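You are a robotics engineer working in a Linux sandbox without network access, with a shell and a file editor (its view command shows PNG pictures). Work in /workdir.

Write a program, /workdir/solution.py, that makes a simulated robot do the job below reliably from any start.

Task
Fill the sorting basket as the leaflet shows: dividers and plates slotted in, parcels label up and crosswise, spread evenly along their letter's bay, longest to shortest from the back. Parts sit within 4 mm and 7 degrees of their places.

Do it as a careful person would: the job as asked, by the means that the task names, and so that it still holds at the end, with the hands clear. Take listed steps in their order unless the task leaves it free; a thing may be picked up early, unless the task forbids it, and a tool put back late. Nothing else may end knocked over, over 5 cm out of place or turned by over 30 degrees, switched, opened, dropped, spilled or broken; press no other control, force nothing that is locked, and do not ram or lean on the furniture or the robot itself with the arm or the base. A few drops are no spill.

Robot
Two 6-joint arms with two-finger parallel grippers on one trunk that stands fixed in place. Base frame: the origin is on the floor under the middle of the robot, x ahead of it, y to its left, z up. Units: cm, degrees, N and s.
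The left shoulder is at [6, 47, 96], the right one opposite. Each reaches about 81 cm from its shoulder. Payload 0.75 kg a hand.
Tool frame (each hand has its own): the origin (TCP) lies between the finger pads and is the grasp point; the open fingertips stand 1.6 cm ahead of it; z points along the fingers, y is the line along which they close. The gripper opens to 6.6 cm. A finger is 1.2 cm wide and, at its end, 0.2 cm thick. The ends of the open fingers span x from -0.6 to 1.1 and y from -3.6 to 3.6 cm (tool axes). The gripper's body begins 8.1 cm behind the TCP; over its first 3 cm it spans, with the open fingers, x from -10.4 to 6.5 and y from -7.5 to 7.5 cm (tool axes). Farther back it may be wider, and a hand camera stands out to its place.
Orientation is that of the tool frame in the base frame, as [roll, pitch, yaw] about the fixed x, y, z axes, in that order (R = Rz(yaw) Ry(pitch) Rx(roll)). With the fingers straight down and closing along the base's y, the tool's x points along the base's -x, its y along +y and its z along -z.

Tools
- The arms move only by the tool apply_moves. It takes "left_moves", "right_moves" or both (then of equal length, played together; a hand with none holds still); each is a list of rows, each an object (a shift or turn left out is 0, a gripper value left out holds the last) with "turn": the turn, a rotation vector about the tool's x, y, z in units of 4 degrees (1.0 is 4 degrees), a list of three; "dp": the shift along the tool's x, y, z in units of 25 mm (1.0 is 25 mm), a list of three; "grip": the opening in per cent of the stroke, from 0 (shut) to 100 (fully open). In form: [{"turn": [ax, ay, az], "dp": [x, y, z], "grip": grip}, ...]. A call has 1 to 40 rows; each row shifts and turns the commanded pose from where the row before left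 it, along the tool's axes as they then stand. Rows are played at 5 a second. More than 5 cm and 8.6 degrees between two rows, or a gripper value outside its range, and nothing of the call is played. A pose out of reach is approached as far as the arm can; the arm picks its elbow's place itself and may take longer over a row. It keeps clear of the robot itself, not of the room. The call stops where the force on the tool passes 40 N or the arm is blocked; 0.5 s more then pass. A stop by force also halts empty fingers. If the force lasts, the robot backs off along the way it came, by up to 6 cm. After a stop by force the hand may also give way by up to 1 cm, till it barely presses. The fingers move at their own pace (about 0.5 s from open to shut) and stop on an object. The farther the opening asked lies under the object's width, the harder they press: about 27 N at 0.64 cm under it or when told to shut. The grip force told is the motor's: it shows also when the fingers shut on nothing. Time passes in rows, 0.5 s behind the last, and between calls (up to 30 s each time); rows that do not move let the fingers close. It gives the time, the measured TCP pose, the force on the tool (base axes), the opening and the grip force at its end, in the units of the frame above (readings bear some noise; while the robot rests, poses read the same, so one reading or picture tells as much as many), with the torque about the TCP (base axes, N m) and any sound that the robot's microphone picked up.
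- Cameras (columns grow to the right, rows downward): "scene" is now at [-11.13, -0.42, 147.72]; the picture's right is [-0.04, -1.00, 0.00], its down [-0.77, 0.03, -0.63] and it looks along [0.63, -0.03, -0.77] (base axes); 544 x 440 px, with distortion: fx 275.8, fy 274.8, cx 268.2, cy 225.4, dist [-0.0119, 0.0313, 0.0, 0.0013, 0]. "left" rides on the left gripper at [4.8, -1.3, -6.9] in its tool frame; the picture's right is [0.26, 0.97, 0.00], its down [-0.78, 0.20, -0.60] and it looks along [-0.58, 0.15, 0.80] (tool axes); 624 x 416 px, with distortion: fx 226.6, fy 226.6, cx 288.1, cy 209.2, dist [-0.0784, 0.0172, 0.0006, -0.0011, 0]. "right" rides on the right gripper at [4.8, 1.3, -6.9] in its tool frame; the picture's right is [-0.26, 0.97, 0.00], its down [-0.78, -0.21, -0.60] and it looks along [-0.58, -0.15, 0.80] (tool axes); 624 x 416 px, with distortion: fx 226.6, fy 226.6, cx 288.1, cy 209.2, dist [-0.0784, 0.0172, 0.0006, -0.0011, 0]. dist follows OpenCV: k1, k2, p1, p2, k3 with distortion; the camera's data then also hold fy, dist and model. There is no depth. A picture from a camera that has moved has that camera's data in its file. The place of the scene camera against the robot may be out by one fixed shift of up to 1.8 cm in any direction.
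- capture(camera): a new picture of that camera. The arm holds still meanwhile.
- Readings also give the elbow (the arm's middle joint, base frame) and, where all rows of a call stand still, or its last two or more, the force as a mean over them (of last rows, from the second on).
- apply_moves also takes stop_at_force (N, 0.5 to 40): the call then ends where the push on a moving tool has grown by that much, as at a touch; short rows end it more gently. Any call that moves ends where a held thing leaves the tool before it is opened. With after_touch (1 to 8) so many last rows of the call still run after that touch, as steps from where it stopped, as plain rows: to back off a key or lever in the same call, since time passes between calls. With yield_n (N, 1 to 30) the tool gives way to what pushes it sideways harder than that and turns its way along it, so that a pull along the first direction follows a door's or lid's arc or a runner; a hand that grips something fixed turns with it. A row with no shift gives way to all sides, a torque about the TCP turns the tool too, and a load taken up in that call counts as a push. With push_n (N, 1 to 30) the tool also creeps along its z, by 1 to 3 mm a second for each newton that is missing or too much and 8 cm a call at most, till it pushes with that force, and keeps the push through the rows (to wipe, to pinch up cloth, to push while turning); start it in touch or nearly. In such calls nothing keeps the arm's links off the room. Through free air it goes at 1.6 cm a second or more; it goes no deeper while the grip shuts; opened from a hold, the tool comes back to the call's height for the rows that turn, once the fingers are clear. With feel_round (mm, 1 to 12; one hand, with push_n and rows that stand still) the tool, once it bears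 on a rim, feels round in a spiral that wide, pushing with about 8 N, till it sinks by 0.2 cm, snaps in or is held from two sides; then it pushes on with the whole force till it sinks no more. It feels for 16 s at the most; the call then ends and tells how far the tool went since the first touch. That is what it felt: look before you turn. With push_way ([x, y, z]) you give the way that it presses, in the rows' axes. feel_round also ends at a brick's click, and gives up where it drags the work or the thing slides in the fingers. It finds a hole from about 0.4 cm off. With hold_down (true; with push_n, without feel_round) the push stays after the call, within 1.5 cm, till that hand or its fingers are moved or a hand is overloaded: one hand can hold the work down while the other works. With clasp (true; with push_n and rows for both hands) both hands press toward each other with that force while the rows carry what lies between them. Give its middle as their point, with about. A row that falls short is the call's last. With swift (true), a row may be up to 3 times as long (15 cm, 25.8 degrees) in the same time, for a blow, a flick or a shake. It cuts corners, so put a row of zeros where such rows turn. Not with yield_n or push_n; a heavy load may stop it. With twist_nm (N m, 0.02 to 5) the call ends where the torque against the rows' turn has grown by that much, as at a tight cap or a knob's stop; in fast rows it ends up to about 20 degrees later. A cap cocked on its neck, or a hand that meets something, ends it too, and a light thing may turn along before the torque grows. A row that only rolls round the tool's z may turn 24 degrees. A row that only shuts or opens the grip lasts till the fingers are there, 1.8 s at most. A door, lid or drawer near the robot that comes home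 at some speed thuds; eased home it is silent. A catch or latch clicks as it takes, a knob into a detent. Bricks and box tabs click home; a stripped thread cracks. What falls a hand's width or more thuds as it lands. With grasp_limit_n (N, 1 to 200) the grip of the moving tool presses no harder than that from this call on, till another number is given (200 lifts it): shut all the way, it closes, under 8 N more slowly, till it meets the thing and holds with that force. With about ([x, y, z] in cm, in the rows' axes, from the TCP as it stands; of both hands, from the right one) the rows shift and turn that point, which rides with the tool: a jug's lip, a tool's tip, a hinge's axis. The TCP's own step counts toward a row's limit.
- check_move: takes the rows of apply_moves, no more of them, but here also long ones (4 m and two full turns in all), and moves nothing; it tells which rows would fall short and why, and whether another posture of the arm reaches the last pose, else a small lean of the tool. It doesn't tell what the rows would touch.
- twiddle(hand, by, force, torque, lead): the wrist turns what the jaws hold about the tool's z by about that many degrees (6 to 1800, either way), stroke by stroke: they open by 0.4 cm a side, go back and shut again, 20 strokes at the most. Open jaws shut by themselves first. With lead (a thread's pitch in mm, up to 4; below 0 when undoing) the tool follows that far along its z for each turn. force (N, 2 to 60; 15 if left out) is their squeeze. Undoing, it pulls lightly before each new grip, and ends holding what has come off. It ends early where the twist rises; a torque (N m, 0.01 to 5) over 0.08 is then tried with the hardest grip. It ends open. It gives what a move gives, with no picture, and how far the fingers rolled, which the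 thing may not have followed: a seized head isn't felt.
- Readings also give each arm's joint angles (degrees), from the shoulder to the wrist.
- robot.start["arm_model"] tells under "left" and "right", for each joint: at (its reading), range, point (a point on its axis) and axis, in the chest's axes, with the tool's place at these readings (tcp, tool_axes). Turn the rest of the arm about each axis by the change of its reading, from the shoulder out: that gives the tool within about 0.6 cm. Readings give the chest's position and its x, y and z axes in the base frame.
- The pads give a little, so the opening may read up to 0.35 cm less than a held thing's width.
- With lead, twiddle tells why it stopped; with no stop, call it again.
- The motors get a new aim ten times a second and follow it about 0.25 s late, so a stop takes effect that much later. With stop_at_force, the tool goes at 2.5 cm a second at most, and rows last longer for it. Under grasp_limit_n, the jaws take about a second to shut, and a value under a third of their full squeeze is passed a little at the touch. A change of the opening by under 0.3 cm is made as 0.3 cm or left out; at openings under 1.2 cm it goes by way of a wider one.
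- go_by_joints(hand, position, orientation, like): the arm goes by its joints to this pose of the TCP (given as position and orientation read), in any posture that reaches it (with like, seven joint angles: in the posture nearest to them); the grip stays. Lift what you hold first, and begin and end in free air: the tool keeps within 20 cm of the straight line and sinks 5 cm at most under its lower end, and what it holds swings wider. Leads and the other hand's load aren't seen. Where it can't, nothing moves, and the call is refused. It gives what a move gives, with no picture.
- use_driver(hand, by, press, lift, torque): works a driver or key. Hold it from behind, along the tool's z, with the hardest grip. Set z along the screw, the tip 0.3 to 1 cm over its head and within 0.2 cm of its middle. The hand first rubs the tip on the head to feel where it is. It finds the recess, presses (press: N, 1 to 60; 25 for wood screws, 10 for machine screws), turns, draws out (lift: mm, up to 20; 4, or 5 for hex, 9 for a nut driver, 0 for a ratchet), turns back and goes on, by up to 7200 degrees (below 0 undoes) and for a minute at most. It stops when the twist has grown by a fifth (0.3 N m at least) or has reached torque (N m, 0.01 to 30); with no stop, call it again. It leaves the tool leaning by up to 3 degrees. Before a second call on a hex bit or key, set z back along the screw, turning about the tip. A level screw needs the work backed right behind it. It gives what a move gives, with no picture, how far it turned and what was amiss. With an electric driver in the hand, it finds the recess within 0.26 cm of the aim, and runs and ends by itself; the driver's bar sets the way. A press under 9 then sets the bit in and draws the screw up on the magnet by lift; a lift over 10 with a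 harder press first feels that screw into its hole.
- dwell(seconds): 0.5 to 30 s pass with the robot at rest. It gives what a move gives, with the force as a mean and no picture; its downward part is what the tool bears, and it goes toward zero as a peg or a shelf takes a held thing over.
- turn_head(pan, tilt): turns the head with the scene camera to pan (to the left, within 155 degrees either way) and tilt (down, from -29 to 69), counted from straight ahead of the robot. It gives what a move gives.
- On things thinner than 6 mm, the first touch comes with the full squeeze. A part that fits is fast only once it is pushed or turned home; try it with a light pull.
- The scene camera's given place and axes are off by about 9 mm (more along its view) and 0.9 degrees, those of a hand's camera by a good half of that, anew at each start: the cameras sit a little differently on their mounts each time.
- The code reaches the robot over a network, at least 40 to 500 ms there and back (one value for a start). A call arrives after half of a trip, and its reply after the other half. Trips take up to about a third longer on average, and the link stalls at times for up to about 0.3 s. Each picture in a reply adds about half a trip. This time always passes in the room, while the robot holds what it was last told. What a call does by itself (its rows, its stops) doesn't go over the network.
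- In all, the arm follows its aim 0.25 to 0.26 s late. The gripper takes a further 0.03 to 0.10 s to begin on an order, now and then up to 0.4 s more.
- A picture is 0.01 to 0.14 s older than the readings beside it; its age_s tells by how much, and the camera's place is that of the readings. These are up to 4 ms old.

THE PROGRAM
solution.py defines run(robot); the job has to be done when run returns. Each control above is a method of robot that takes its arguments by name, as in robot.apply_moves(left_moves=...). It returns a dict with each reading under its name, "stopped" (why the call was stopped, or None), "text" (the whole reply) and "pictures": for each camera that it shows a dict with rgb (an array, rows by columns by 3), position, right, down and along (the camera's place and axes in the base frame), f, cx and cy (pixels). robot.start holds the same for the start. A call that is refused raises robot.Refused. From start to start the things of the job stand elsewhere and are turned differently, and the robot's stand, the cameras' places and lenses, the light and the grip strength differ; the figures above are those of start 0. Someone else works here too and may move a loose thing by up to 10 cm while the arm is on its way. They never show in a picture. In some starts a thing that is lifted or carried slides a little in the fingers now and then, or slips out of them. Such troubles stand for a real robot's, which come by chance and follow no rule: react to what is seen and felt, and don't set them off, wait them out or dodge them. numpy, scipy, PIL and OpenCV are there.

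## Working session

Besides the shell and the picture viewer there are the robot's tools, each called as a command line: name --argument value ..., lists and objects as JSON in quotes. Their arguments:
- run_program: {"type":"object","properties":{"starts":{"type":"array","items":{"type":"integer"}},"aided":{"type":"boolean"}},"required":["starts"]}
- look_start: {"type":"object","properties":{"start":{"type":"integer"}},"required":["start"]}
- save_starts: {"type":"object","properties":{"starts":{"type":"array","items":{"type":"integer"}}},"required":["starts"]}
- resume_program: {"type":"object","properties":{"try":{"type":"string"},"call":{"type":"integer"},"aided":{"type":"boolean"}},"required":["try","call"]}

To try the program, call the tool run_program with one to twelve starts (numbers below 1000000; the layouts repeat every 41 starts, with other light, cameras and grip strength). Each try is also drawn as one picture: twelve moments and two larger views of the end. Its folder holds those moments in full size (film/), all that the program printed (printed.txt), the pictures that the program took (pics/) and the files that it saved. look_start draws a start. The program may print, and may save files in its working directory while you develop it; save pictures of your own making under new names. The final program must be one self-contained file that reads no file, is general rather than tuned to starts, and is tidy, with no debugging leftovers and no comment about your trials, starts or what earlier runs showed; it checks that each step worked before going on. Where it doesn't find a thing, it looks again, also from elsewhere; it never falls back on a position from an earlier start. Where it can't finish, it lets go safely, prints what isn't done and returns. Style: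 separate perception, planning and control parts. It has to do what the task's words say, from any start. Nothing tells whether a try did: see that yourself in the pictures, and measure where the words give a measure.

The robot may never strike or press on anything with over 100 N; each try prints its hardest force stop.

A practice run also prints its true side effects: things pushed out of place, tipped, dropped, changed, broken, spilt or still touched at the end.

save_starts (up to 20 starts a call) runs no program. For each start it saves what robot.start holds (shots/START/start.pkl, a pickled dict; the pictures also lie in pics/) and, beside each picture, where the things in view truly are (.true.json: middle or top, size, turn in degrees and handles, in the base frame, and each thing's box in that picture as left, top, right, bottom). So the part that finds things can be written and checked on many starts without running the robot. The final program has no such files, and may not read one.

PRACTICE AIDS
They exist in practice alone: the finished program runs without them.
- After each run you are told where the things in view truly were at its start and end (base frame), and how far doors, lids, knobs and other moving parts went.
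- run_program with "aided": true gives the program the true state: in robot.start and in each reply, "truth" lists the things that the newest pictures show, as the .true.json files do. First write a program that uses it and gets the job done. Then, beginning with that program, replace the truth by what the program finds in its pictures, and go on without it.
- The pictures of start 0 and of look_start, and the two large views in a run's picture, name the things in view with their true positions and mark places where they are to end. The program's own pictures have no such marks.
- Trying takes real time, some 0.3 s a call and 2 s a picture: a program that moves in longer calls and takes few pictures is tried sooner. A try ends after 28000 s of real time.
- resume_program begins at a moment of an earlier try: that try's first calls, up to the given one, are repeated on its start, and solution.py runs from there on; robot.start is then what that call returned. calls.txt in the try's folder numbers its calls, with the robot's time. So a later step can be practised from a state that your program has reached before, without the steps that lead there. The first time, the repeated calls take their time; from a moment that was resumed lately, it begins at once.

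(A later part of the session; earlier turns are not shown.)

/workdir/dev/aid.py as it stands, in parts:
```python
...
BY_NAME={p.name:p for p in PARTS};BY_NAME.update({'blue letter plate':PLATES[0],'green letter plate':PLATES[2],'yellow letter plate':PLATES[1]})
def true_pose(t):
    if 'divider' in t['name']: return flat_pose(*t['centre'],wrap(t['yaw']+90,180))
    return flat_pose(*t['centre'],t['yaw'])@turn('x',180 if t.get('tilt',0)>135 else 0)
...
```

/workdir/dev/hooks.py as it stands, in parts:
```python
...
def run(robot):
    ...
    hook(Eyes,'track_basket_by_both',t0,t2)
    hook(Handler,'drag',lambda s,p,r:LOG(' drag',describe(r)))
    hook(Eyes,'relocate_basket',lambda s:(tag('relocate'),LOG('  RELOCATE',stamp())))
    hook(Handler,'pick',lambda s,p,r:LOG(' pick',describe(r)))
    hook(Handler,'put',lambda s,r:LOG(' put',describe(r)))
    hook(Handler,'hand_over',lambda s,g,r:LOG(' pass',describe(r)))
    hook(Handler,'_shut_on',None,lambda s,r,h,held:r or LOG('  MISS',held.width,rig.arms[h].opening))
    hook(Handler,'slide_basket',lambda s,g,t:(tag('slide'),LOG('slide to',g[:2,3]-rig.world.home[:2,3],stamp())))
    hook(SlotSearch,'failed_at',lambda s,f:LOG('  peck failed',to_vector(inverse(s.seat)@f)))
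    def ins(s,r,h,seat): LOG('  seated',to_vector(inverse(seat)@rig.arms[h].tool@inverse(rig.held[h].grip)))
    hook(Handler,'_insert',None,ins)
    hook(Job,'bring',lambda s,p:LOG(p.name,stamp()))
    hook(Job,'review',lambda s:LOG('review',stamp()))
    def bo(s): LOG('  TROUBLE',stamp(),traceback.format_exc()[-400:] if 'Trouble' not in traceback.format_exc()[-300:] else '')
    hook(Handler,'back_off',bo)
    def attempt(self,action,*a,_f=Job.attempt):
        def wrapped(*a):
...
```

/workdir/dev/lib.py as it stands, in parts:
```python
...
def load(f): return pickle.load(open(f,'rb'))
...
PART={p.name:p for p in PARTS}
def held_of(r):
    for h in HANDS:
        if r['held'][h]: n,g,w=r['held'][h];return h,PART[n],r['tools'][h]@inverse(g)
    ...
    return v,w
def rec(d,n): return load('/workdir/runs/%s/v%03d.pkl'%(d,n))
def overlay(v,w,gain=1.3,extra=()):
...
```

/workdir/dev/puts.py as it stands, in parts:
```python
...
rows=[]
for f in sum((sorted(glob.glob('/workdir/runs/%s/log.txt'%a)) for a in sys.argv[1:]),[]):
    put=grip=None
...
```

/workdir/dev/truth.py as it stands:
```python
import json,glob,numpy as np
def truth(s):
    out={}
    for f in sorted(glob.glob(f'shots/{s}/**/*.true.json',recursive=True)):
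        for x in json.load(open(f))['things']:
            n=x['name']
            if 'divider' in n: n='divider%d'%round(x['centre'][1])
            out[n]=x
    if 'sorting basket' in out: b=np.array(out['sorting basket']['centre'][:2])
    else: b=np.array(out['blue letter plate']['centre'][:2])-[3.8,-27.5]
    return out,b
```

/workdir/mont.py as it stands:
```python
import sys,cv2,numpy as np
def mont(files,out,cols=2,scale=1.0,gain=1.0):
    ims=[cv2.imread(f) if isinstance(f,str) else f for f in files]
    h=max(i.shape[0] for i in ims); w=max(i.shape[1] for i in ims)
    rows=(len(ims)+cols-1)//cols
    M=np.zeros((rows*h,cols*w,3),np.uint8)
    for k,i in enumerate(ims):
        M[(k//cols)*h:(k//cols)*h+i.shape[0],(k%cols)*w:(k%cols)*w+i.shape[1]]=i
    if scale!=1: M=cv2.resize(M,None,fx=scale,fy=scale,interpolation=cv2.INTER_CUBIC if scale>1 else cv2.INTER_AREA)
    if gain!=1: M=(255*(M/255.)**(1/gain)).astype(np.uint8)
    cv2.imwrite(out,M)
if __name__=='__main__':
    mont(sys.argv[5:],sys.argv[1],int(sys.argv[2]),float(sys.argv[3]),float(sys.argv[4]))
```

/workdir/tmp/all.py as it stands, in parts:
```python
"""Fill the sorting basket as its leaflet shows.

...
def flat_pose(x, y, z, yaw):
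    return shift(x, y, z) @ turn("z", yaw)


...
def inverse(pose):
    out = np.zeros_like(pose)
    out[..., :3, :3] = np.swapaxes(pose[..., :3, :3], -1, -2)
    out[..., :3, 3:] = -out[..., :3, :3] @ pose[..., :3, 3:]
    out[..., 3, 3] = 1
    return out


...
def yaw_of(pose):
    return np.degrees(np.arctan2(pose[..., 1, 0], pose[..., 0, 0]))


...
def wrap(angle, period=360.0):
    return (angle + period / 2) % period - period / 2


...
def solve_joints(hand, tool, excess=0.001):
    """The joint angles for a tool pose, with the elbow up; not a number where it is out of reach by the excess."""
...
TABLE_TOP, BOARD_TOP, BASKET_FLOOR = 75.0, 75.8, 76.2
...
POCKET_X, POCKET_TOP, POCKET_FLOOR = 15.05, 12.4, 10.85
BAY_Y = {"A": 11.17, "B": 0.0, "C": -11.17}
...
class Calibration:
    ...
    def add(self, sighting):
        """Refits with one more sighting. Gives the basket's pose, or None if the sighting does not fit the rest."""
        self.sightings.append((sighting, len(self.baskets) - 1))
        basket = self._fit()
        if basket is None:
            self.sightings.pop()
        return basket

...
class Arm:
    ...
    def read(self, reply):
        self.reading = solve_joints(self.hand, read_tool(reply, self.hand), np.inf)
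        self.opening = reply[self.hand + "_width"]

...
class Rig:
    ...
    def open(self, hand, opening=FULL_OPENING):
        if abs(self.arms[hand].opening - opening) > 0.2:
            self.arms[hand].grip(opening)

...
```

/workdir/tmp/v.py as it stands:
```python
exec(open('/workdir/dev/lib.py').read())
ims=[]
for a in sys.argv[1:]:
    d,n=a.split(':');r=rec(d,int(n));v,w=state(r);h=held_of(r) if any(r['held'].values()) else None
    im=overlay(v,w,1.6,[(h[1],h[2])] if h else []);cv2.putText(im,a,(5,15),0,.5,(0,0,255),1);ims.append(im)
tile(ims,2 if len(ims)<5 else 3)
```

View /workdir/tmp/m.png

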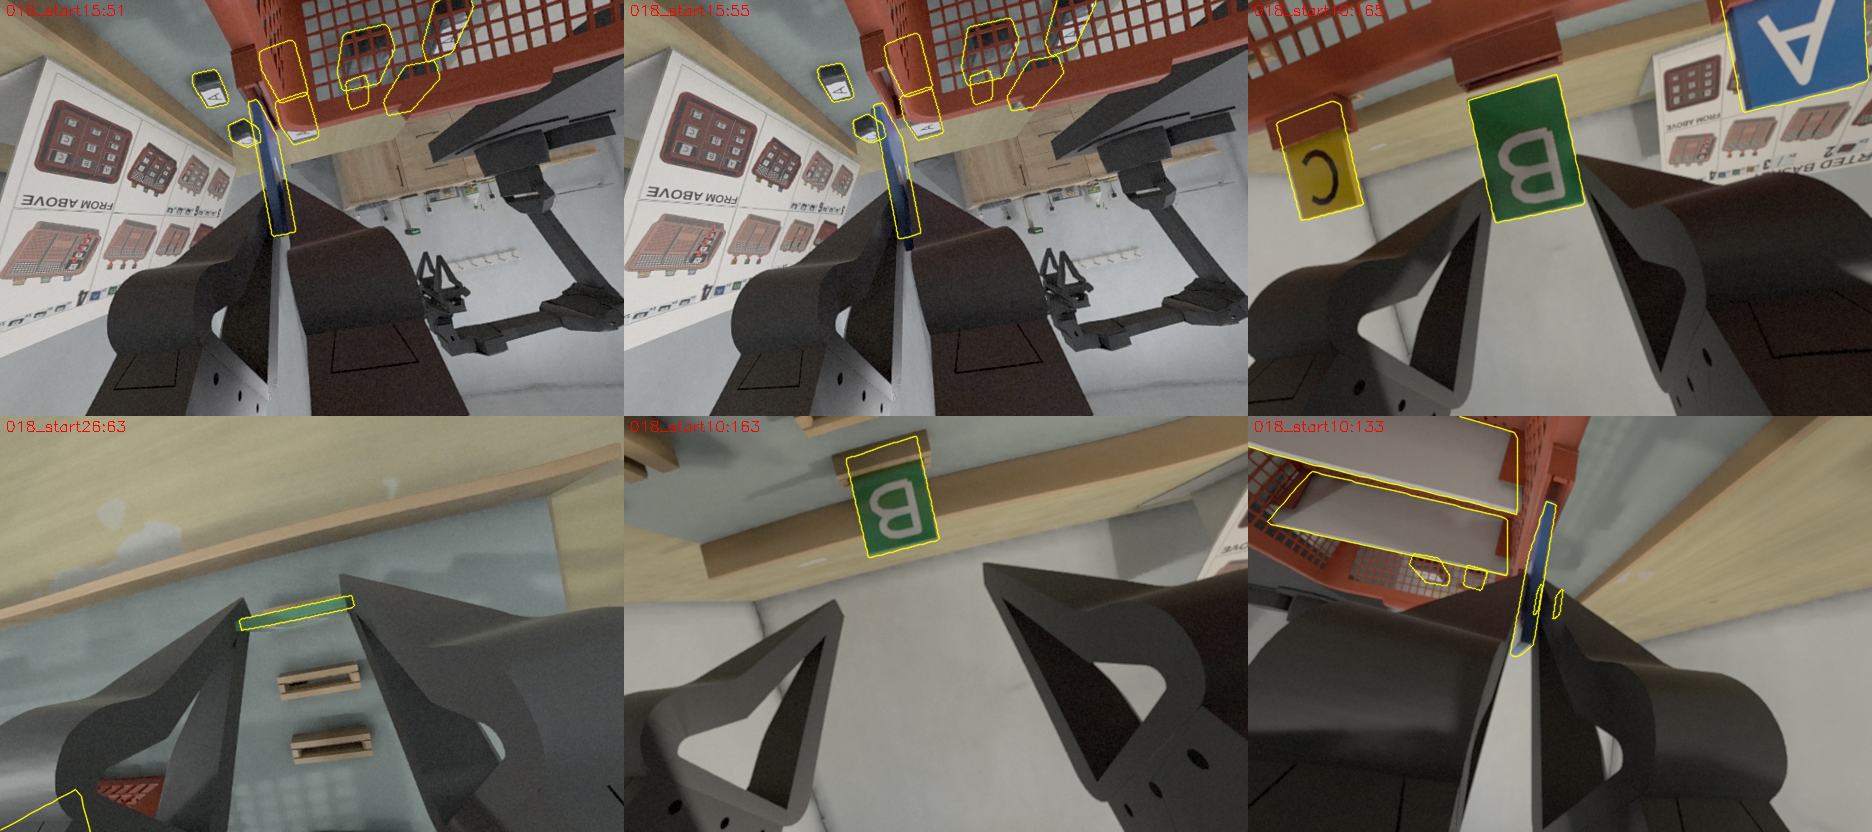

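```bash
cd /workdir && cat > tmp/ps.py <<'E'
exec(open('/workdir/dev/lib.py').read())
import re
for d in sorted(glob.glob('/workdir/runs/01[678]_start*')):
    L=open(d+'/log.txt').read().split('\n');cur=None;seen=set()
    for i,l in enumerate(L):
        m=re.match(r'(plate .|\w+ parcel|\w+ divider) t=',l)
        if m: cur=m.group(1)
        if l.startswith(' put') and cur and cur.startswith('plate'):
            j=i+1
            while j<len(L) and L[j].startswith('  '): j+=1
            blk=L[i+1:j];n=sum('peck failed' in b for b in blk);se=[b for b in blk if 'seated' in b]
            if not n and not se: continue
            if (cur,'f') in seen: continue
            if not se: seen.add((cur,'f'))
            g=[b for b in blk if re.match(r'  v\d+ grip',b)][-1];v=int(re.match(r'  v(\d+)',g).group(1));r=load(d+'/v%03d.pkl'%v)
            T={t['name']:t for t in r['truth'] or []};B=T.get('sorting basket');P=[t for k,t in T.items() if k in BY_NAME and BY_NAME[k].name==cur]
            off=''
            if B and P:
                p=PART[cur];h,_,est=held_of(r);tb=flat_pose(*B['centre'][:2],BASKET_FLOOR,B['yaw']+90)
                off='true-est in basket %s yaw %.1f'%(((inverse(tb)@true_pose(P[0]))-(inverse(r['basket'])@est))[:3,3],wrap(yaw_of(inverse(tb)@true_pose(P[0]))-yaw_of(inverse(r['basket'])@est),180))
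            print(d.split('/')[-1],cur,re.sub(r'pad \[.*?\] |tip 0 .*','',l[5:]),'fails',n,se[0][9:28] if se else 'NO',off)
print(B)
E
python3 tmp/ps.py; cat src/40_views.py | sed -n 1,179p
```

```text
016_start0 plate A left axis y lean 59  fails 2 [-0.15  0.09  0.02  
016_start0 plate B right axis x lean 30  fails 0 [-0.01  0.35 -0.06  
016_start0 plate B right axis x lean 60  fails 1 [ 0.09  0.14  0.06  
016_start0 plate C right axis x lean 30  fails 0 [-0.07  0.11  0.09  
016_start12 plate A right axis y lean 60  fails 0 [-0.13  0.01  0.22  true-est in basket [ 0.06 -0.07  0.16] yaw -0.1
016_start12 plate B right axis y lean 40  fails 0 [ 0.02  0.23  0.05  true-est in basket [-0.29 -0.12  0.03] yaw 0.1
016_start12 plate C right axis y lean 10  fails 0 [-0.07  0.17  0.09  true-est in basket [-0.23 -0.06  0.02] yaw -0.3
016_start20 plate A right axis y lean 50  fails 0 [-0.23 -0.1  -0.01  true-est in basket [ 0.01 -0.33  0.06] yaw -0.1
016_start20 plate B right axis y lean 20  fails 14 NO true-est in basket [-0.1   0.1  -0.04] yaw 0.1
016_start20 plate C right axis y lean 0  fails 2 [ 0.03  0.14 -0.05  true-est in basket [-0.03  0.02  0.12] yaw 0.1
016_start7 plate A left axis y lean 70  fails 0 [-0.05  0.13  0.31  true-est in basket [-0.03 -0.15 -0.25] yaw -0.1
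016_start7 plate B right axis x lean 40  fails 0 [-0.03  0.16 -0.01  true-est in basket [ 0.04 -0.02  0.14] yaw -0.1
016_start7 plate C right axis x lean 20  fails 1 [ 0.    0.02 -0.01  true-est in basket [-0.08 -0.09 -0.02] yaw -0.3
017_start0 plate A left axis y lean 60  fails 2 [-0.11  0.02  0.19  
017_start0 plate B right axis x lean 30  fails 1 [ 0.03 -0.05  0.06  
017_start0 plate B right axis x lean 60  fails 0 [0.11 0.09 0.03 0.2 
017_start0 plate C right axis x lean 20  fails 0 [ 0.01  0.12 -0.02  true-est in basket [0.25 0.12 0.07] yaw 0.2
017_start12 plate A right axis y lean 60  fails 3 [-0.06 -0.02  0.31  true-est in basket [ 0.09 -0.22 -0.02] yaw 0.2
017_start12 plate B right axis y lean 40  fails 0 [ 0.04  0.19  0.1   true-est in basket [-0.27 -0.08  0.13] yaw 0.1
017_start12 plate C right axis y lean 10  fails 0 [0.02 0.15 0.13 0.4 true-est in basket [-0.24 -0.14 -0.15] yaw -0.1
017_start4 plate A right axis x lean 50  fails 14 NO true-est in basket [0.39 0.98 0.31] yaw 3.9
017_start4 plate B right axis x lean 50  fails 0 [-0.12  0.33  0.61  true-est in basket [ 0.7   0.29 -0.01] yaw 3.2
017_start4 plate C right axis x lean 51  fails 7 [ 0.22  0.02  0.09  
018_start10 plate A left axis y lean 40  fails 0 [ 0.09  0.12  0.22  
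018_start10 plate C right axis x lean 30  fails 0 [ 0.05  0.08 -0.11  true-est in basket [-0.22 -0.04  0.04] yaw 0.1
018_start10 plate B right axis x lean 60  fails 9 [-0.1  -0.45 -0.25  true-est in basket [ 0.01 -0.01  0.06] yaw -5.8
018_start15 plate A right axis y lean 49  fails 14 NO true-est in basket [ 0.   -0.08 -0.04] yaw 0.1
018_start15 plate C right axis y lean 10  fails 1 [-0.    0.14  0.29  
018_start15 plate B right axis y lean 29  fails 1 [ 0.09  0.    0.12  
018_start2 plate A left axis y lean 31  fails 4 [-0.24  0.13  0.05  
018_start2 plate C right axis y lean 40  fails 3 [ 0.25  0.06  0.09  true-est in basket [-0.08  0.03  0.04] yaw -0.8
018_start2 plate B left axis y lean 40  fails 0 [-0.15  0.24  0.3   true-est in basket [ 0.16 -0.27 -0.28] yaw -0.2
018_start26 plate A left axis y lean 40  fails 0 [ 0.11  0.    0.16  
018_start26 plate C right axis y lean 20  fails 0 [-0.04  0.19  0.25  
018_start26 plate B right axis x lean 35  fails 1 [-0.07  0.03 -0.23  
None
# ======================================================================================================================
# Perception: pictures and outlines
# ======================================================================================================================

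class View:
    """A picture together with the pose of the camera that took it."""

    def __init__(self, picture, hand=None, opening=0.0):
        self.rgb = np.asarray(picture["rgb"])
        self.focal = np.array([picture["f"], picture.get("fy", picture["f"])])
        self.middle = np.array([picture["cx"], picture["cy"]])
        self.lens = np.asarray(picture.get("dist", np.zeros(5)), float)
        axes = Rotation.from_matrix(np.column_stack([picture["right"], picture["down"], picture["along"]]))
        self.told_pose = self.pose = make_pose(axes.as_matrix(), picture["position"])
        self.hand, self.opening = hand, opening
        self.tool = self.joints = None
        self.board_tint = None  # how the board looks to this camera
        self.free = np.ones(self.rgb.shape[:2], np.uint8)

    @property
    def matrix(self):
        return np.array([[self.focal[0], 0, self.middle[0]], [0, self.focal[1], self.middle[1]], [0, 0, 1]])

    def flatten(self, points):
        """Where points of the room fall in an ideal camera of focal length 1."""
        local = apply(inverse(self.pose), points)
        return local[..., :2] / np.maximum(local[..., 2:], 1e-3)

    def project(self, points):
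        x, y = np.moveaxis(np.clip(self.flatten(points), -5, 5), -1, 0)
        k1, k2, p1, p2, k3 = self.lens
        r2 = np.minimum(x * x + y * y, 4.0)
        gain = 1 + r2 * (k1 + r2 * (k2 + r2 * k3))
        bent = np.stack([x * gain + 2 * p1 * x * y + p2 * (r2 + 2 * x * x),
                         y * gain + 2 * p2 * x * y + p1 * (r2 + 2 * y * y)], axis=-1)
        return bent * self.focal + self.middle

    def on_level(self, pixels, z):
        """Where the rays through these pixels meet a level plane."""
        flat = cv2.undistortPointsIter(np.asarray(pixels, float).reshape(-1, 1, 2), self.matrix, self.lens, None, None,
                                       (cv2.TERM_CRITERIA_COUNT, 20, 0))[:, 0]
        rays = np.column_stack([flat, np.ones(len(flat))]) @ self.pose[:3, :3].T
        return self.pose[:3, 3] + rays * ((z - self.pose[2, 3]) / np.minimum(rays[:, 2], -1e-3))[:, None]

    def cover(self, points, margin=0):
        """The pixels that the hull of these points covers."""
        mask = np.zeros(self.free.shape, np.uint8)
        ahead = points[apply(inverse(self.pose), points)[:, 2] > 0.3]
        if len(ahead) > 2:
            hull = cv2.convexHull(np.round(self.project(ahead) * 8).astype(np.int32))
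            cv2.fillConvexPoly(mask, hull, 1, shift=3)
            if margin:
                cv2.polylines(mask, [hull], True, 1, thickness=2 * margin, shift=3)
        return mask

    def mask_fingers(self):
        points = finger_points(self.opening)
        self.free = np.ones_like(self.free)
        for finger in np.split(points, 2):
            self.free[self.cover(apply(self.tool, finger), margin=5) > 0] = 0

    def unmasked(self):
        view = copy.copy(self)
        view.free = np.ones_like(self.free)
        return view

    def down_to(self, level, relief):
        """This view without the pixels whose rays meet something known before they come down to a level."""
        height, width = self.free.shape
        ends = self.on_level(np.column_stack(grid(np.arange(1, height, 3), np.arange(1, width, 3))[::-1]), level)
        shares = np.arange(0.05, 13, 0.35)[:, None, None] / max(self.pose[2, 3] - level, 1.0)
        rays = ends + shares.clip(0, 1) * (self.pose[:3, 3] - ends)
        clear = (relief.at(rays) < rays[..., 2]).all(axis=0).reshape((height + 1) // 3, -1).astype(np.uint8)
        view = copy.copy(self)
        view.free = self.free & cv2.resize(clear, (width, height), interpolation=cv2.INTER_NEAREST)
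        return view


def sample(image, pixels):
    """The values of a one-channel image at these pixels, and 0 outside it."""
    flat = pixels.reshape(-1, 2)
    values = ndimage.map_coordinates(image, (flat[:, 1], flat[:, 0]), order=1, output=np.float32)
    return values.reshape(pixels.shape[:-1])


@functools.lru_cache(maxsize=60)
def smoothed(view, sigma):
    return cv2.GaussianBlur(view.rgb.astype(np.float32), (0, 0), sigma)


def redness(view, sigma=0.8):
    """About 1 on the basket and 0 on everything else."""
    red, green, blue = cv2.split(smoothed(view, sigma))
    return np.clip(((red - green) / (red + green + 8) - 0.12) / 0.16, 0, 1) * (blue < red)


def outline_samples(view, points, count):
    """Points of the room that lie evenly round the outline of a hull, with the outward directions in the picture."""
    flat = view.flatten(points)
    order = cv2.convexHull((flat * 1000).astype(np.float32), returnPoints=False)[:, 0]
    order = np.r_[order, order[0]]
    along = np.r_[0, np.cumsum(np.linalg.norm(np.diff(flat[order], axis=0), axis=1) + 1e-9)]
    stations = (np.arange(count) + 0.5) / count * along[-1]
    here, ahead = (np.column_stack([np.interp(stations + lead, along, axis) for axis in points[order].T])
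                   for lead in (0, along[-1] * 1e-4))
    tangent = unit(view.project(ahead) - view.project(here) + 1e-12)
    return here, np.column_stack([tangent[:, 1], -tangent[:, 0]])


def find_edges(view, evidence, points, reach, count):
    """Looks across a hull's outline for the step in the evidence. Gives points, normals, edge pixels and contrasts."""
    here, normals = outline_samples(view, points, count)
    pixels = view.project(here)
    scale = view.focal[0] / np.linalg.norm(here - view.pose[:3, 3], axis=1)
    offsets = np.maximum(reach * scale, 3.0)[:, None] * np.linspace(-1, 1, 25)
    lines = pixels[:, None] + offsets[..., None] * normals[:, None]
    seen = sample(view.free, lines) > 0.99
    values = np.where(seen, sample(evidence, lines) - 0.5, 0)
    step = np.argmax(np.cumsum(values, axis=1) - 0.002 * abs(np.arange(25) - 12), axis=1).clip(0, 23)
    rows, inside = np.arange(count), np.arange(25) <= step[:, None]
    before, after = values[rows, step], values[rows, step + 1]
    share = np.clip(before / np.maximum(before - after, 1e-6), 0, 1)
    found = offsets[rows, step] + share * (offsets[:, 1] - offsets[:, 0])
    contrast = np.minimum((values * inside).sum(1) / (step + 1), -(values * ~inside).sum(1) / (24 - step)) * 2
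    visible = seen[:, 8:17].all(axis=1)
    contrast = np.where(seen[rows, step] & seen[rows, step + 1] & (step > 0) & (step < 23), contrast.clip(0, 1), 0)
    return here[visible], normals[visible], (pixels + found[:, None] * normals)[visible], contrast[visible]


@dataclass
class Fit:
    pose: np.ndarray
    score: float  # 1 for a perfect match
    seen: float  # the share that is visible


def refine(misfit, pose, doubt, frame, stages):
    """Moves a pose until its misfit is least, stage by stage. Gives the pose and the last gaps and weights.

    The doubt tells how far it may plausibly shift along and turn about the axes of the frame. For a stack of poses the
    misfit gives the gaps of each, in units beyond which a gap is an outlier, and the weights of the gaps.
    """
    centre = make_pose(frame[:3, :3], pose[:3, 3])
    doubt, change = np.asarray(doubt, float), np.zeros(6)
    nudge = np.diag(np.minimum(1.0, np.repeat([0.02, 0.3], 3) / doubt))

    def moved(vector):
        return centre @ from_vector(vector * doubt) @ inverse(centre) @ pose

    for stage in stages:
        gaps, weights = misfit(np.array([moved(change + vector) for vector in (np.zeros(6), *nudge)]), stage)
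        slope, step = (gaps[0] - gaps[1:]).T / np.diag(nudge), np.zeros(6)
        for _ in range(4):
            robust = weights / (1 + (gaps[0] - slope @ step) ** 2)
            step = np.linalg.solve((slope.T * robust) @ slope + np.eye(6), (slope.T * robust) @ gaps[0] - change)
        change = change + step
    return moved(change), gaps[0] - slope @ step, weights


def fit_outline(views, evidences, shape, pose, doubt, reaches=(1.0, 0.6, 0.4, 0.3, 0.3), frame=np.eye(4), count=60,
                lowest=0.0):
    """Moves a convex shape until its outline, from the lowest level up, lies on the evidence's edges in all views."""
    def misfit(poses, reach):
        gaps, weights = [], []
        for view, evidence in zip(views, evidences):
            found = find_edges(view, evidence, apply(poses[0], shape), reach, count)
            here, normals, edges, contrast = (each[found[0][:, 2] > lowest] for each in found)
            size = np.linalg.norm(here - view.pose[:3, 3], axis=1) / view.focal[0]
            gap = ((edges - view.project(apply(poses @ inverse(poses[0]), here))) * normals).sum(axis=-1) * size
            gaps.append(gap / (0.4 * reach))
            weights.append(contrast * (0.2 * reach) ** 2 / (0.12 ** 2 + size ** 2))
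        return np.hstack(gaps), np.concatenate(weights)

    pose, gaps, weights = refine(misfit, pose, doubt, frame, reaches)
    whole = sum((outline_samples(view, apply(pose, shape), count)[0][:, 2] > lowest).sum() for view in views)
    on_edge = (weights > 0) * np.exp(-(gaps * 0.4 * reaches[-1] / 0.2) ** 2)
    return Fit(pose, on_edge.mean() if len(gaps) else 0.0, len(gaps) / max(whole, 1))
```

```bash
cd /workdir
grep -v "^ *$\|File \"\|try: action\|~~~\|raise NoWay\|Traceback" runs/018_start10/log.txt | awk '/v168 RESULT/{f=1} f' | cut -c1-170 | grep -n "" | grep -v " grip \| offer \|basket \|confirm moved 0.[01]" | head -90
```

```text
1:  v168 RESULT plate B +2 None 
2:  SEARCH plate B [54.81  3.06 89.8 ] t=1249 real 1241 call 604 v169
3:  SEARCHED [ 48.35   1.57  76.4  -60.31  81.68 -81.68] truth-est [0.09 0.06 0.  ] yaw 1 tilt 90 (est tilt 90) t=1264 real 1252 call 609 v171
4:<run_path>.NoWay: no way to bring the plate B to its place
5:slide to [-12.96  -2.22] t=1264 real 1253 call 609 v171
8:    both [-0.07 -0.07 -0.19] at [-14.36  -2.42  -0.97] lead [[0.1, 0.1, 0.3], [0.3, 0.0, -0.2]] [1.43, 1.43]
9:    both [ 0.05  0.04 -0.02] at [-13.52  -1.8   -0.17] lead [[0.2, -0.1, 0.3], [0.5, -0.2, -0.3]] [1.43, 1.43]
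10:  RELOCATE t=1306 real 1303 call 638 v177
11:thick parcel t=1364 real 1347 call 657 v185
12: pick left axis y pad [0. 0. 0.] lean 0 tip 0 at [57.08 44.91 77.8 ]
14: put left axis y pad [-0.15  0.   -0.03] lean 0 tip 19 at [51.66 16.12 78.2 ]
17:  v188 RESULT thick parcel +0 [-0.19 -0.15  0.    0.02] truth-est [-0.    0.06 -0.  ] yaw 0 tilt 0 (est tilt 0)
18: drag left axis y pad [0.7 0.  0.4] lean 0 tip 16 at [51.49 16.32 78.2 ]
20:  v190 RESULT thick parcel +0 [-0.12 -0.11 -0.01 -0.34] truth-est [-0.06  0.01  0.01] yaw 1 tilt 0 (est tilt 0)
21:flat parcel t=1428 real 1411 call 697 v191
22: pick right axis y pad [-2.1  0.  -0.4] lean 0 tip 0 at [ 51.38 -21.12  76.76]
24: pass handover to left at [ 43.13   0.   101.  ]
27: pass handover to left at [ 43.13   0.   101.  ]
30: put left axis y pad [-0.77  0.    0.38] lean 10 tip 13 at [44.66 16.06 77.15]
33:  v198 RESULT flat parcel +0 [-0.01 -0.01 -0.01  0.42] truth-est [-0.03 -0.03 -0.04] yaw -0 tilt 0 (est tilt 0)
34:tiny parcel t=1505 real 1484 call 736 v199
35: pick left axis x pad [0.  0.  0.4] lean 20 tip 0 at [67.21 34.94 76.7 ]
37: put left axis x pad [0.  0.1 0.4] lean 20 tip 0 at [57.69 45.99 76.7 ]
40:  v202 RESULT tiny parcel +0 [-29.68  24.65  -0.4   90.  ] truth-est [-0.01 -0.07  0.  ] yaw 0 tilt 0 (est tilt 0)
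41: pick left axis y pad [0.  0.  0.4] lean 0 tip 0 at [57.7  45.96 76.7 ]
43: put left axis y pad [-0.05  0.    0.34] lean 0 tip 19 at [33.47 15.94 77.1 ]
46:  v206 RESULT tiny parcel +0 [-0.17 -0.05  0.    1.37] truth-est [ 0.01 -0.03 -0.  ] yaw -1 tilt 0 (est tilt 0)
47:roll parcel t=1576 real 1553 call 785 v207
48: pick left axis y pad [0.  0.  0.4] lean 0 tip 0 at [41.44 33.14 77.  ]
50: put left axis y pad [0.05 0.   0.28] lean 0 tip 0 at [38.61 16.   77.4 ]
53:  v210 RESULT roll parcel +0 [ 0.23  0.05  0.   -0.18] truth-est [ 0.03 -0.03 -0.  ] yaw 0 tilt 0 (est tilt 0)
54: drag left axis y pad [0.  0.  0.4] lean 0 tip 0 at [38.66 15.8  77.4 ]
56:  v212 RESULT roll parcel +0 [-0.02  0.03  0.   -0.21] truth-est [ 0.05 -0.07 -0.  ] yaw 0 tilt 0 (est tilt 0)
57:long parcel t=1628 real 1601 call 818 v213
58: pick left axis y pad [ 1.4  0.  -0.4] lean 0 tip 0 at [41.23 44.31 77.3 ]
59:  v213 confirm moved 0.36 0 truth-est [-0.07  0.25  0.  ] yaw 180 tilt 180 (est tilt 180)
60: pass handover to right at [ 36.06   0.   107.  ]
63: pass handover to right at [ 36.06   0.   107.  ]
66: put right axis y pad [1.48 0.   0.39] lean 21 tip 0 at [39.06  4.85 77.7 ]
69:  v220 RESULT long parcel +0 [ -0.06 -11.8    0.   179.85] truth-est [-0.06 -0.02 -0.  ] yaw 0 tilt 0 (est tilt 0)
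70: pick left axis y pad [0.  0.  0.4] lean 0 tip 0 at [39.24  4.89 77.7 ]
72: put left axis y pad [0.12 0.   0.26] lean 0 tip 13 at [50.99  4.97 77.7 ]
75:  v224 RESULT long parcel +0 [-0.25  0.2   0.01 -1.31] truth-est [-0.13 -0.09  0.39] yaw 0 tilt 0 (est tilt 0)
76:<run_path>.NoWay: no way to bring the long parcel to its place
77:short parcel t=1754 real 1760 call 884 v225
78: pick left axis y pad [0. 0. 0.] lean 0 tip 0 at [60.89 34.58 77.09]
80: put left axis y pad [ 0.03  0.   -0.  ] lean 0 tip 0 at [43.07  4.9  77.5 ]
83:  v228 RESULT short parcel +0 [ 0.    0.08 -0.    0.07] truth-est [-0.06  0.07  0.  ] yaw 0 tilt 0 (est tilt 0)
84:slim parcel t=1809 real 1807 call 905 v229
85: pick left axis y pad [0.  0.  0.4] lean 0 tip 0 at [49.95 45.27 76.8 ]
87: put left axis y pad [-0.01  0.    0.29] lean 0 tip 13 at [35.19  4.77 77.2 ]
90:  v232 RESULT slim parcel +0 [ 0.05 -0.16 -0.   -2.02] truth-est [-0.02 -0.01  0.  ] yaw 0 tilt 0 (est tilt 0)
91:wide parcel t=1847 real 1847 call 931 v233
92: pick right axis y pad [-2.1  0.   0.4] lean 10 tip 0 at [ 42.37 -21.43  77.11]
94: put right axis y pad [-2.11  0.    0.28] lean 10 tip 13 at [51.17 -6.22 77.5 ]
97:  v236 RESULT wide parcel +0 [ 0.03  0.03 -0.    1.  ] truth-est [0.03 0.1  0.  ] yaw 0 tilt 0 (est tilt 0)
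98:square parcel t=1888 real 1890 call 956 v237
99: pick left axis y pad [2.1 0.  0. ] lean 0 tip 0 at [50.17 34.41 77.4 ]
101: pass handover to right at [ 43.09   0.   107.  ]
104: pass handover to right at [ 36.09  -6.   107.  ]
107: put right axis y pad [1.36 0.   0.47] lean 10 tip 0 at [43.11 -6.39 77.8 ]
111:  v244 RESULT square parcel +0 [-0.07  0.    0.01  0.05] truth-est [-0.01 -0.01 -0.01] yaw 0 tilt 0 (est tilt 0)
112:stubby parcel t=1965 real 1974 call 989 v245
113: pick left axis y pad [0.7 0.  0.4] lean 20 tip 7 at [68.08 45.29 77.19]
114:  v245 confirm moved 0.26 0 truth-est [-0.01  0.08  0.01] yaw -0 tilt 0 (est tilt 0)
115:  MISS 3.3 0.0
116:  EXC Trouble('the fingers missed the stubby parcel')
117:  TROUBLE t=1992 real 1993 call 1002 v246 NoneType: None
118:  RELOCATE t=1993 real 1994 call 1003 v246
119:  SEARCH stubby parcel [67.92 45.08 77.19] t=2002 real 2002 call 1007 v248
120:  SEARCHED [ 61.85  43.99  77.2    0.03   0.   -74.49] truth-est [-0.03 -0.03 -0.  ] yaw 1 tilt 0 (est tilt 0) t=2016 real 2013 call 1013 v251
121: pick left axis y pad [0.7 0.  0.4] lean 20 tip 0 at [61.85 43.99 77.2 ]
123: put left axis y pad [0.52 0.   0.44] lean 19 tip 13 at [35.21 -6.46 77.6 ]
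128:  v255 RESULT stubby parcel +1 [ 0.17 -0.09 -0.    0.48] truth-est [-0.05  0.01  0.  ] yaw -0 tilt 0 (est tilt 0)
129:review t=2061 real 2057 call 1044 v256
130:  RELOCATE t=2061 real 2057 call 1044 v256
131:  v257 RESULT left divider +0 [0. 0. 0. 0.] truth-est [ 0.29  0.01 -0.  ] yaw 0 tilt 0 (est tilt 0)
132:  v257 RESULT right divider +0 [0. 0. 0. 0.] truth-est [ 0.14 11.15 -0.  ] yaw 0 tilt 0 (est tilt 0)
133:  v258 RESULT plate A +1 [-0.  0.  0.  0.] truth-est [-0.03  0.02  0.  ] yaw 0 tilt 0 (est tilt 0)
134:  v259 RESULT plate C +1 [0. 0. 0. 0.] truth-est [-0.04  0.05  0.  ] yaw 0 tilt 0 (est tilt 0)
135:  v259 RESULT plate B +0 None 
136:  v259 RESULT thick parcel +0 [-0.16 -0.11 -0.01 -0.34] truth-est [-0.06  0.02  0.01] yaw 1 tilt 0 (est tilt 0)
137:  v260 RESULT flat parcel +1 [ 0.01  0.01 -0.    0.89] truth-est [ 0.03 -0.02 -0.05] yaw -1 tilt 0 (est tilt 0)
139:  v262 RESULT tiny parcel +2 [-0.2  -0.03  0.01  1.65] truth-est [ 0.04 -0.04 -0.01] yaw -1 tilt 0 (est tilt 0)
140:  v262 RESULT roll parcel +0 [-0.03  0.06  0.01  0.4 ] truth-est [ 0.07 -0.05 -0.01] yaw -0 tilt 0 (est tilt 0)
141:  v263 RESULT long parcel +1 [-0.13  0.14  0.02 -0.71] truth-est [-0.06  0.04  0.38] yaw -0 tilt 0 (est tilt 0)
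142:  v263 RESULT short parcel +0 [ 0.    0.06 -0.    0.23] truth-est [-0.05  0.04  0.  ] yaw -0 tilt 0 (est tilt 0)
143:  v263 RESULT slim parcel +0 [ 0.02 -0.18  0.   -0.68] truth-est [-0.03 -0.06 -0.  ] yaw -1 tilt 0 (est tilt 0)
144:  v263 RESULT wide parcel +0 [ 0.09 -0.01  0.01  1.01] truth-est [ 0.05  0.04 -0.01] yaw 0 tilt 0 (est tilt 0)
145:  v263 RESULT square parcel +0 [-0.05 -0.02  0.02  0.17] truth-est [ 0.07 -0.04 -0.02] yaw 0 tilt 0 (est tilt 0)
```

```bash
cd /workdir && F() { grep -v "^ *$\|File \"\|try: action\|~~~\|raise NoWay\|Traceback" runs/$1/log.txt | cut -c1-165; }; F 018_start10 | awk '/v263 RESULT square/{f=1} f' | head -24; echo ======; F 018_start26 | grep -n "square\|missed\|in the way\|MISS" | head -30; echo =====; F 018_start15 | awk '/^thick/{f=1} f' | grep -v "offer \|basket \|confirm moved 0.[01]\|grip moved 0.[01]" | head -24
```

```text
  v263 RESULT square parcel +0 [-0.05 -0.02  0.02  0.17] truth-est [ 0.07 -0.04 -0.02] yaw 0 tilt 0 (est tilt 0)
  v264 RESULT stubby parcel +1 [ 0.18 -0.08 -0.    0.65] truth-est [-0.04 -0.02  0.  ] yaw -0 tilt 0 (est tilt 0)
plate B t=2097 real 2090 call 1062 v265
  SEARCH plate B [51.69  3.58 76.4 ] t=2097 real 2090 call 1062 v265
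  EXC Trouble('something is in the way of the right arm')
  TROUBLE t=2369 real 2311 call 1169 v313 NoneType: None
  RELOCATE t=2369 real 2311 call 1169 v313
  SEARCH plate B [51.69  3.58 76.4 ] t=2379 real 2319 call 1173 v315
  EXC Trouble('something is in the way of the right arm')
  TROUBLE t=2666 real 2525 call 1283 v363 NoneType: None
  RELOCATE t=2666 real 2525 call 1283 v363
  SEARCH plate B [51.69  3.58 76.4 ] t=2676 real 2532 call 1287 v365
  EXC Trouble('something is in the way of the right arm')
  TROUBLE t=2953 real 2738 call 1395 v413 NoneType: None
  RELOCATE t=2953 real 2738 call 1395 v413
  SEARCH plate B [51.69  3.58 76.4 ] t=2962 real 2746 call 1399 v415
  EXC Trouble('something is in the way of the right arm')
  TROUBLE t=3229 real 2947 call 1506 v463 NoneType: None
  RELOCATE t=3229 real 2947 call 1506 v463
  SEARCH plate B [51.69  3.58 76.4 ] t=3239 real 2955 call 1510 v465
  EXC Trouble('something is in the way of the right arm')
  TROUBLE t=3510 real 3166 call 1618 v513 NoneType: None
  RELOCATE t=3510 real 3166 call 1618 v513
    basket unseen [-13.47  -2.13] -0.18
======
65:  MISS 4.0 0.0
66:  EXC Trouble('the fingers missed the plate B')
132:  MISS 3.9 0.0
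133:  EXC Trouble('the fingers missed the short parcel')
165:square parcel t=1384 real 1343 call 704 v185
180:  v194 RESULT square parcel +0 [-0.01  0.    0.    0.69] truth-est [ 0.02 -0.13 -0.  ] yaw 0 tilt 0 (est tilt 0)
219:  v218 RESULT square parcel +0 [-0.01  0.    0.01  0.51] truth-est [ 0.08 -0.11 -0.01] yaw 0 tilt 0 (est tilt 0)
236:  MISS 0.4 0.0
237:  EXC Trouble('the fingers missed the plate B')
252:square parcel t=1957 real 1904 call 986 v266
253:<run_path>.NoWay: no way to bring the square parcel to its place
270:  v277 RESULT square parcel +3 None 
276:square parcel t=2343 real 2231 call 1139 v339
277:<run_path>.NoWay: no way to bring the square parcel to its place
292:  v346 RESULT square parcel +0 None 
311:  EXC Trouble('something is in the way of the right arm')
=====
thick parcel t=2030 real 2715 call 1543 v116
 pick left axis y pad [0.  0.  0.4] lean 0 tip 0 at [53.91 23.43 77.8 ]
 put left axis y pad [0.04 0.   0.31] lean 0 tip 25 at [50.42  0.69 78.2 ]
  v119 RESULT thick parcel +0 [-0.11  0.08  0.    1.29] truth-est [-0.05  0.05 -0.  ] yaw 0 tilt 0 (est tilt 0)
flat parcel t=2065 real 2745 call 1565 v120
 pick right axis y pad [-1.4  0.  -0.4] lean 0 tip 0 at [ 45.61 -42.12  76.76]
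 pass handover to left at [ 41.56   0.   101.  ]
  v121 grip unseen truth-est [ 0.05 -0.15 -0.12] yaw 179 tilt 91 (est tilt 91)
 pass handover to left at [ 41.56   0.   101.  ]
  v123 grip unseen truth-est [-0.04 -0.01 -0.08] yaw 0 tilt 91 (est tilt 91)
 put left axis y pad [-1.43  0.    0.38] lean 10 tip 13 at [43.51  0.83 77.15]
  v125 grip moved 0.24 0 truth-est [ 0.05 -0.23  0.07] yaw -0 tilt 12 (est tilt 13)
  v127 RESULT flat parcel +0 [ 0.18  0.03 -0.    0.15] truth-est [-0.04 -0.   -0.05] yaw 0 tilt 0 (est tilt 0)
tiny parcel t=2134 real 2810 call 1602 v128
slide to [-15.01   3.97] t=2134 real 2850 call 1602 v128
    both [-0.01  0.09  0.14] at [-12.54   3.65  -1.45] lead [[-1.3, 0.1, -0.6], [-0.4, 0.0, -0.3]] [1.44, 1.46]
    both [ 0.03  0.01 -0.04] at [-14.3    3.92  -0.18] lead [[-1.3, 0.2, -0.6], [-0.3, 0.0, -0.2]] [1.46, 1.47]
    both [-0.02 -0.02 -0.05] at [-14.83   4.    -0.02] lead [[-1.2, 0.2, -0.6], [-0.3, 0.0, -0.2]] [1.44, 1.47]
  RELOCATE t=2202 real 2912 call 1633 v136
 pick left axis x pad [-0.   0.   0.4] lean 30 tip 0 at [62.95 11.97 76.7 ]
 put left axis x pad [0.   0.13 0.36] lean 31 tip 0 at [52.88 24.92 76.7 ]
  v141 RESULT tiny parcel +0 [-23.92  26.16  -0.4  -89.43] truth-est [-0.02 -0.09  0.  ] yaw -1 tilt 0 (est tilt 0)
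 pick left axis y pad [0.  0.  0.4] lean 0 tip 0 at [52.91 25.01 76.7 ]
 put left axis y pad [0.01 0.   0.48] lean 0 tip 13 at [26.78  1.04 77.1 ]
```

```bash
cd /workdir && F() { grep -v "^ *$\|File \"\|try: action\|~~~\|raise NoWay\|Traceback" runs/$1/log.txt | cut -c1-165; }; F 018_start26 | sed -n '126,137p;222,253p' | grep -v "basket \|grip moved 0.[01]"; echo =====; F 018_start15 | grep -n -B9 -A9 "missed the thick" | grep -v "basket "| head -30; python3 - <<'E'
exec(open('/workdir/dev/lib.py').read())
r=rec('018_start10',312);print(r['tag'],{h:(t[:3,3].round(1),solve_joints(h,t).round(0)) for h,t in r['tools'].items()},r['home'][:2,3])
E
sed -n 1165,1171p runs/018_start10/calls.txt | cut -c1-250
```

```text
  v162 RESULT long parcel +0 [ 0.03 -0.01 -0.01  1.12] truth-est [-0.05 -0.05  0.01] yaw -0 tilt 0 (est tilt 0)
short parcel t=1186 real 1160 call 592 v163
 pick left axis y pad [0.  0.  0.4] lean 10 tip 0 at [43.55 37.23 77.1 ]
  v163 confirm moved 0.05 0 truth-est [ 0.04 -0.08  0.  ] yaw -0 tilt 0 (est tilt 0)
  MISS 3.9 0.0
  EXC Trouble('the fingers missed the short parcel')
  TROUBLE t=1207 real 1176 call 602 v164 NoneType: None
  RELOCATE t=1208 real 1177 call 603 v164
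  SEARCH short parcel [43.56 37.27 77.1 ] t=1216 real 1184 call 607 v166
  SEARCHED [  37.18   33.22   77.11    0.06    0.1  -159.22] truth-est [ 0.04 -0.05 -0.01] yaw -1 tilt 0 (est tilt 0) t=1231 real 1197 call 613 v169
  SEARCH plate B [ 65.12 -30.98  78.55] t=1667 real 1633 call 847 v220
  SEARCHED [  62.29  -29.7    78.56    0.01    0.02 -177.14] truth-est [ 1.33 -1.52 -1.36] yaw 89 tilt 90 (est tilt 0) t=1690 real 1650 call 854 v223
slide to [-12.68  -2.06] t=1690 real 1653 call 854 v223
    both [ 0.06  0.01 -0.14] at [-11.74  -1.27   1.71] lead [[0.3, -0.3, 0.2], [-0.6, -0.2, -0.0]] [1.4, 1.4]
    both [-0.06  0.02  0.18] at [-12.33  -2.02   0.34] lead [[0.2, -0.2, 0.1], [-0.7, -0.2, -0.2]] [1.39, 1.4]
    both [0.01 0.01 0.07] at [-12.48  -2.15   0.03] lead [[0.1, -0.1, 0.1], [-0.8, -0.0, -0.2]] [1.39, 1.4]
  RELOCATE t=1732 real 1709 call 884 v231
 pick right axis y pad [0.  0.  1.3] lean 30 tip 0 at [ 62.29 -29.7   78.56]
  v233 confirm moved 0.63 0 truth-est [ 0.7  -1.56 -1.36] yaw 90 tilt 90 (est tilt 0)
 pick right axis y pad [0.  0.  1.3] lean 30 tip 0 at [ 62.91 -29.65  78.56]
  v234 confirm moved 0.14 0 truth-est [ 0.57 -1.58 -1.36] yaw 90 tilt 90 (est tilt 0)
  MISS 0.4 0.0
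  EXC Trouble('the fingers missed the plate B')
  TROUBLE t=1772 real 1737 call 902 v235 NoneType: None
  RELOCATE t=1773 real 1738 call 903 v235
  SEARCH plate B [ 63.05 -29.63  78.56] t=1794 real 1754 call 909 v238
  SEARCHED [ 64.87 -32.32  78.55   0.     0.    -0.17] truth-est [-1.26  1.11 -1.35] yaw -88 tilt 90 (est tilt 0) t=1852 real 1803 call 936 v251
 pick right axis x pad [-0.   0.   1.5] lean 30 tip 0 at [ 64.87 -32.32  78.55]
  v251 confirm moved 0.65 8 truth-est [-0.79  1.57 -1.35] yaw -96 tilt 90 (est tilt 0)
<run_path>.NoWay: no way to bring the plate B to its place
slide to [-10.69   0.62] t=1856 real 1809 call 938 v252
    both [ 0.03  0.   -0.02] at [-11.34   0.06  -0.98] lead [[0.1, 0.2, 0.7], [0.5, 0.4, -0.1]] [1.4, 1.42]
    both [-0.03 -0.03 -0.14] at [-10.98   0.55  -0.78] lead [[0.1, 0.1, 0.7], [0.7, 0.3, -0.1]] [1.42, 1.42]
  RELOCATE t=1899 real 1860 call 967 v258
square parcel t=1957 real 1904 call 986 v266
<run_path>.NoWay: no way to bring the square parcel to its place
=====
589-thick parcel t=4327 real 4900 call 2726 v447
590- drag right axis y pad [0.  0.  0.4] lean 10 tip 16 at [49.47 -1.18 78.21]
591-  v447 confirm moved 0.06 1 truth-est [ 0.01 -0.05 -0.01] yaw 0 tilt 0 (est tilt 0)
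593-  v448 RESULT thick parcel +0 [ 0.36 -0.24  0.13 -0.73] truth-est [-0.34 -0.32 -0.13] yaw -2 tilt 0 (est tilt 14)
594- pick right axis y pad [0.7 0.  0.4] lean 14 tip 7 at [48.78 -1.07 78.33]
596-  v449 confirm moved 0.02 0 truth-est [-0.32 -0.31 -0.14] yaw -2 tilt 0 (est tilt 14)
597-  MISS 4.9 5.46
598:  EXC Trouble('the fingers missed the thick parcel')
599-  TROUBLE t=4372 real 4943 call 2763 v450 NoneType: None
600-  RELOCATE t=4374 real 4944 call 2765 v450
602-  SEARCH thick parcel [48.77 -1.08 78.34] t=4385 real 4951 call 2769 v452
603-  SEARCHED [ 47.77  -1.5   78.2    0.07  -0.05 -96.12] truth-est [-0.02  0.01 -0.  ] yaw 0 tilt 0 (est tilt 0) t=4394 real 4959 call 2775 v455
604- drag right axis y pad [0.7 0.  0.4] lean 0 tip 13 at [47.77 -1.5  78.2 ]
606-  v455 confirm moved 0.04 0 truth-est [ 0.    0.04 -0.01] yaw 0 tilt 0 (est tilt 0)
607-  EXC Trouble('something is in the way of the right arm')
search plate B {'left': (array([ 31. ,  45.7, 108. ]), array([  3., -20., 107.,   0.,  94.,   2.])), 'right': (array([ 60.4, -44.2,  91.8]), array([ -1.,  53.,  34.,  11., 102.,  30.]))} [56.54  6.96]
1165 2357.8 s capture
1166 2363.1 s apply_moves
1167 2363.2 s capture
1168 2368.1 s apply_moves
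1169 2369.0 s apply_moves
1170 2373.9 s apply_moves
1171 2374.1 s capture
```

```bash
cd /workdir && sed -n '/^def sight_basket/,/^class/p' src/42_basket.py | head -40; python3 - <<'E'
exec(open('/workdir/dev/lib.py').read())
o=[]
for d in sorted(glob.glob('/workdir/runs/01[678]_start*')):
    last=None
    for f in sorted(glob.glob(d+'/v*.pkl'))[::3]:
        r=load(f);T={t['name']:t for t in r['truth'] or []};B=T.get('sorting basket')
        if not B: continue
        for k,t in T.items():
            if 'plate' in k and abs(t['centre'][2]-89.8)<.11 and t.get('tilt',0)<3:
                tb=flat_pose(*B['centre'][:2],BASKET_FLOOR,B['yaw']+90);q=(inverse(tb)@true_pose(t))[:3,3]
                if BY_NAME[k].letter=='B' or B['yaw']==-90: o.append((d[-10:],BY_NAME[k].letter,tuple(B['centre']),q[0],q[1]-BAY_Y[BY_NAME[k].letter],t.get('tilt',0)))
o=sorted(set(o))
for L in 'ABC':
    a=np.array([x[3:] for x in o if x[1]==L]);print(L,len(a),a.mean(0),a.std(0))
E
```

```text
def sight_basket(view, basket, doubt=11.0, trust=10.0):
    """The basket's pose as a view shows it, or None."""
    sighting = sight_floor(view, basket, doubt, trust)
    return sighting.basket if sighting and sighting.certain and sighting.level else None


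def sight_fingers(views):
    """Points on the ends of the fingers in the tool frame, with normals and pixels of the edges that are seen there."""
    view, found = views[-1].unmasked(), []
    reddest = np.max([smoothed(each, 0.6) @ [1, -1, 0] for each in views], axis=0).astype(np.float32)
    finger, floor = np.percentile(reddest[views[-1].free == 0], 40), np.median(reddest[views[-1].free > 0])
    never_red = np.clip((floor - reddest) / (floor - finger), 0, 1)
    for side in (1, -1):
        corners = apply(view.tool, (FINGER_END + [0, view.opening / 2, 0]) * [1, side, 1])
        here, normals, edges, contrast = find_edges(view, never_red, corners, 0.5, 60)
        here = apply(inverse(view.tool), here)
        found.append(np.hstack([here, normals, edges])[(contrast > 0.4) & (here[:, 2] > -1.0)])
    return view, *np.split(np.vstack(found), [3, 5], axis=1)


class Calibration:
A 60 [15.1   0.01  0.35] [0.08 0.08 0.54]
B 74 [15.09 -0.02  0.16] [0.05 0.09 0.44]
C 52 [15.09 -0.06  0.25] [0.08 0.07 0.48]
```

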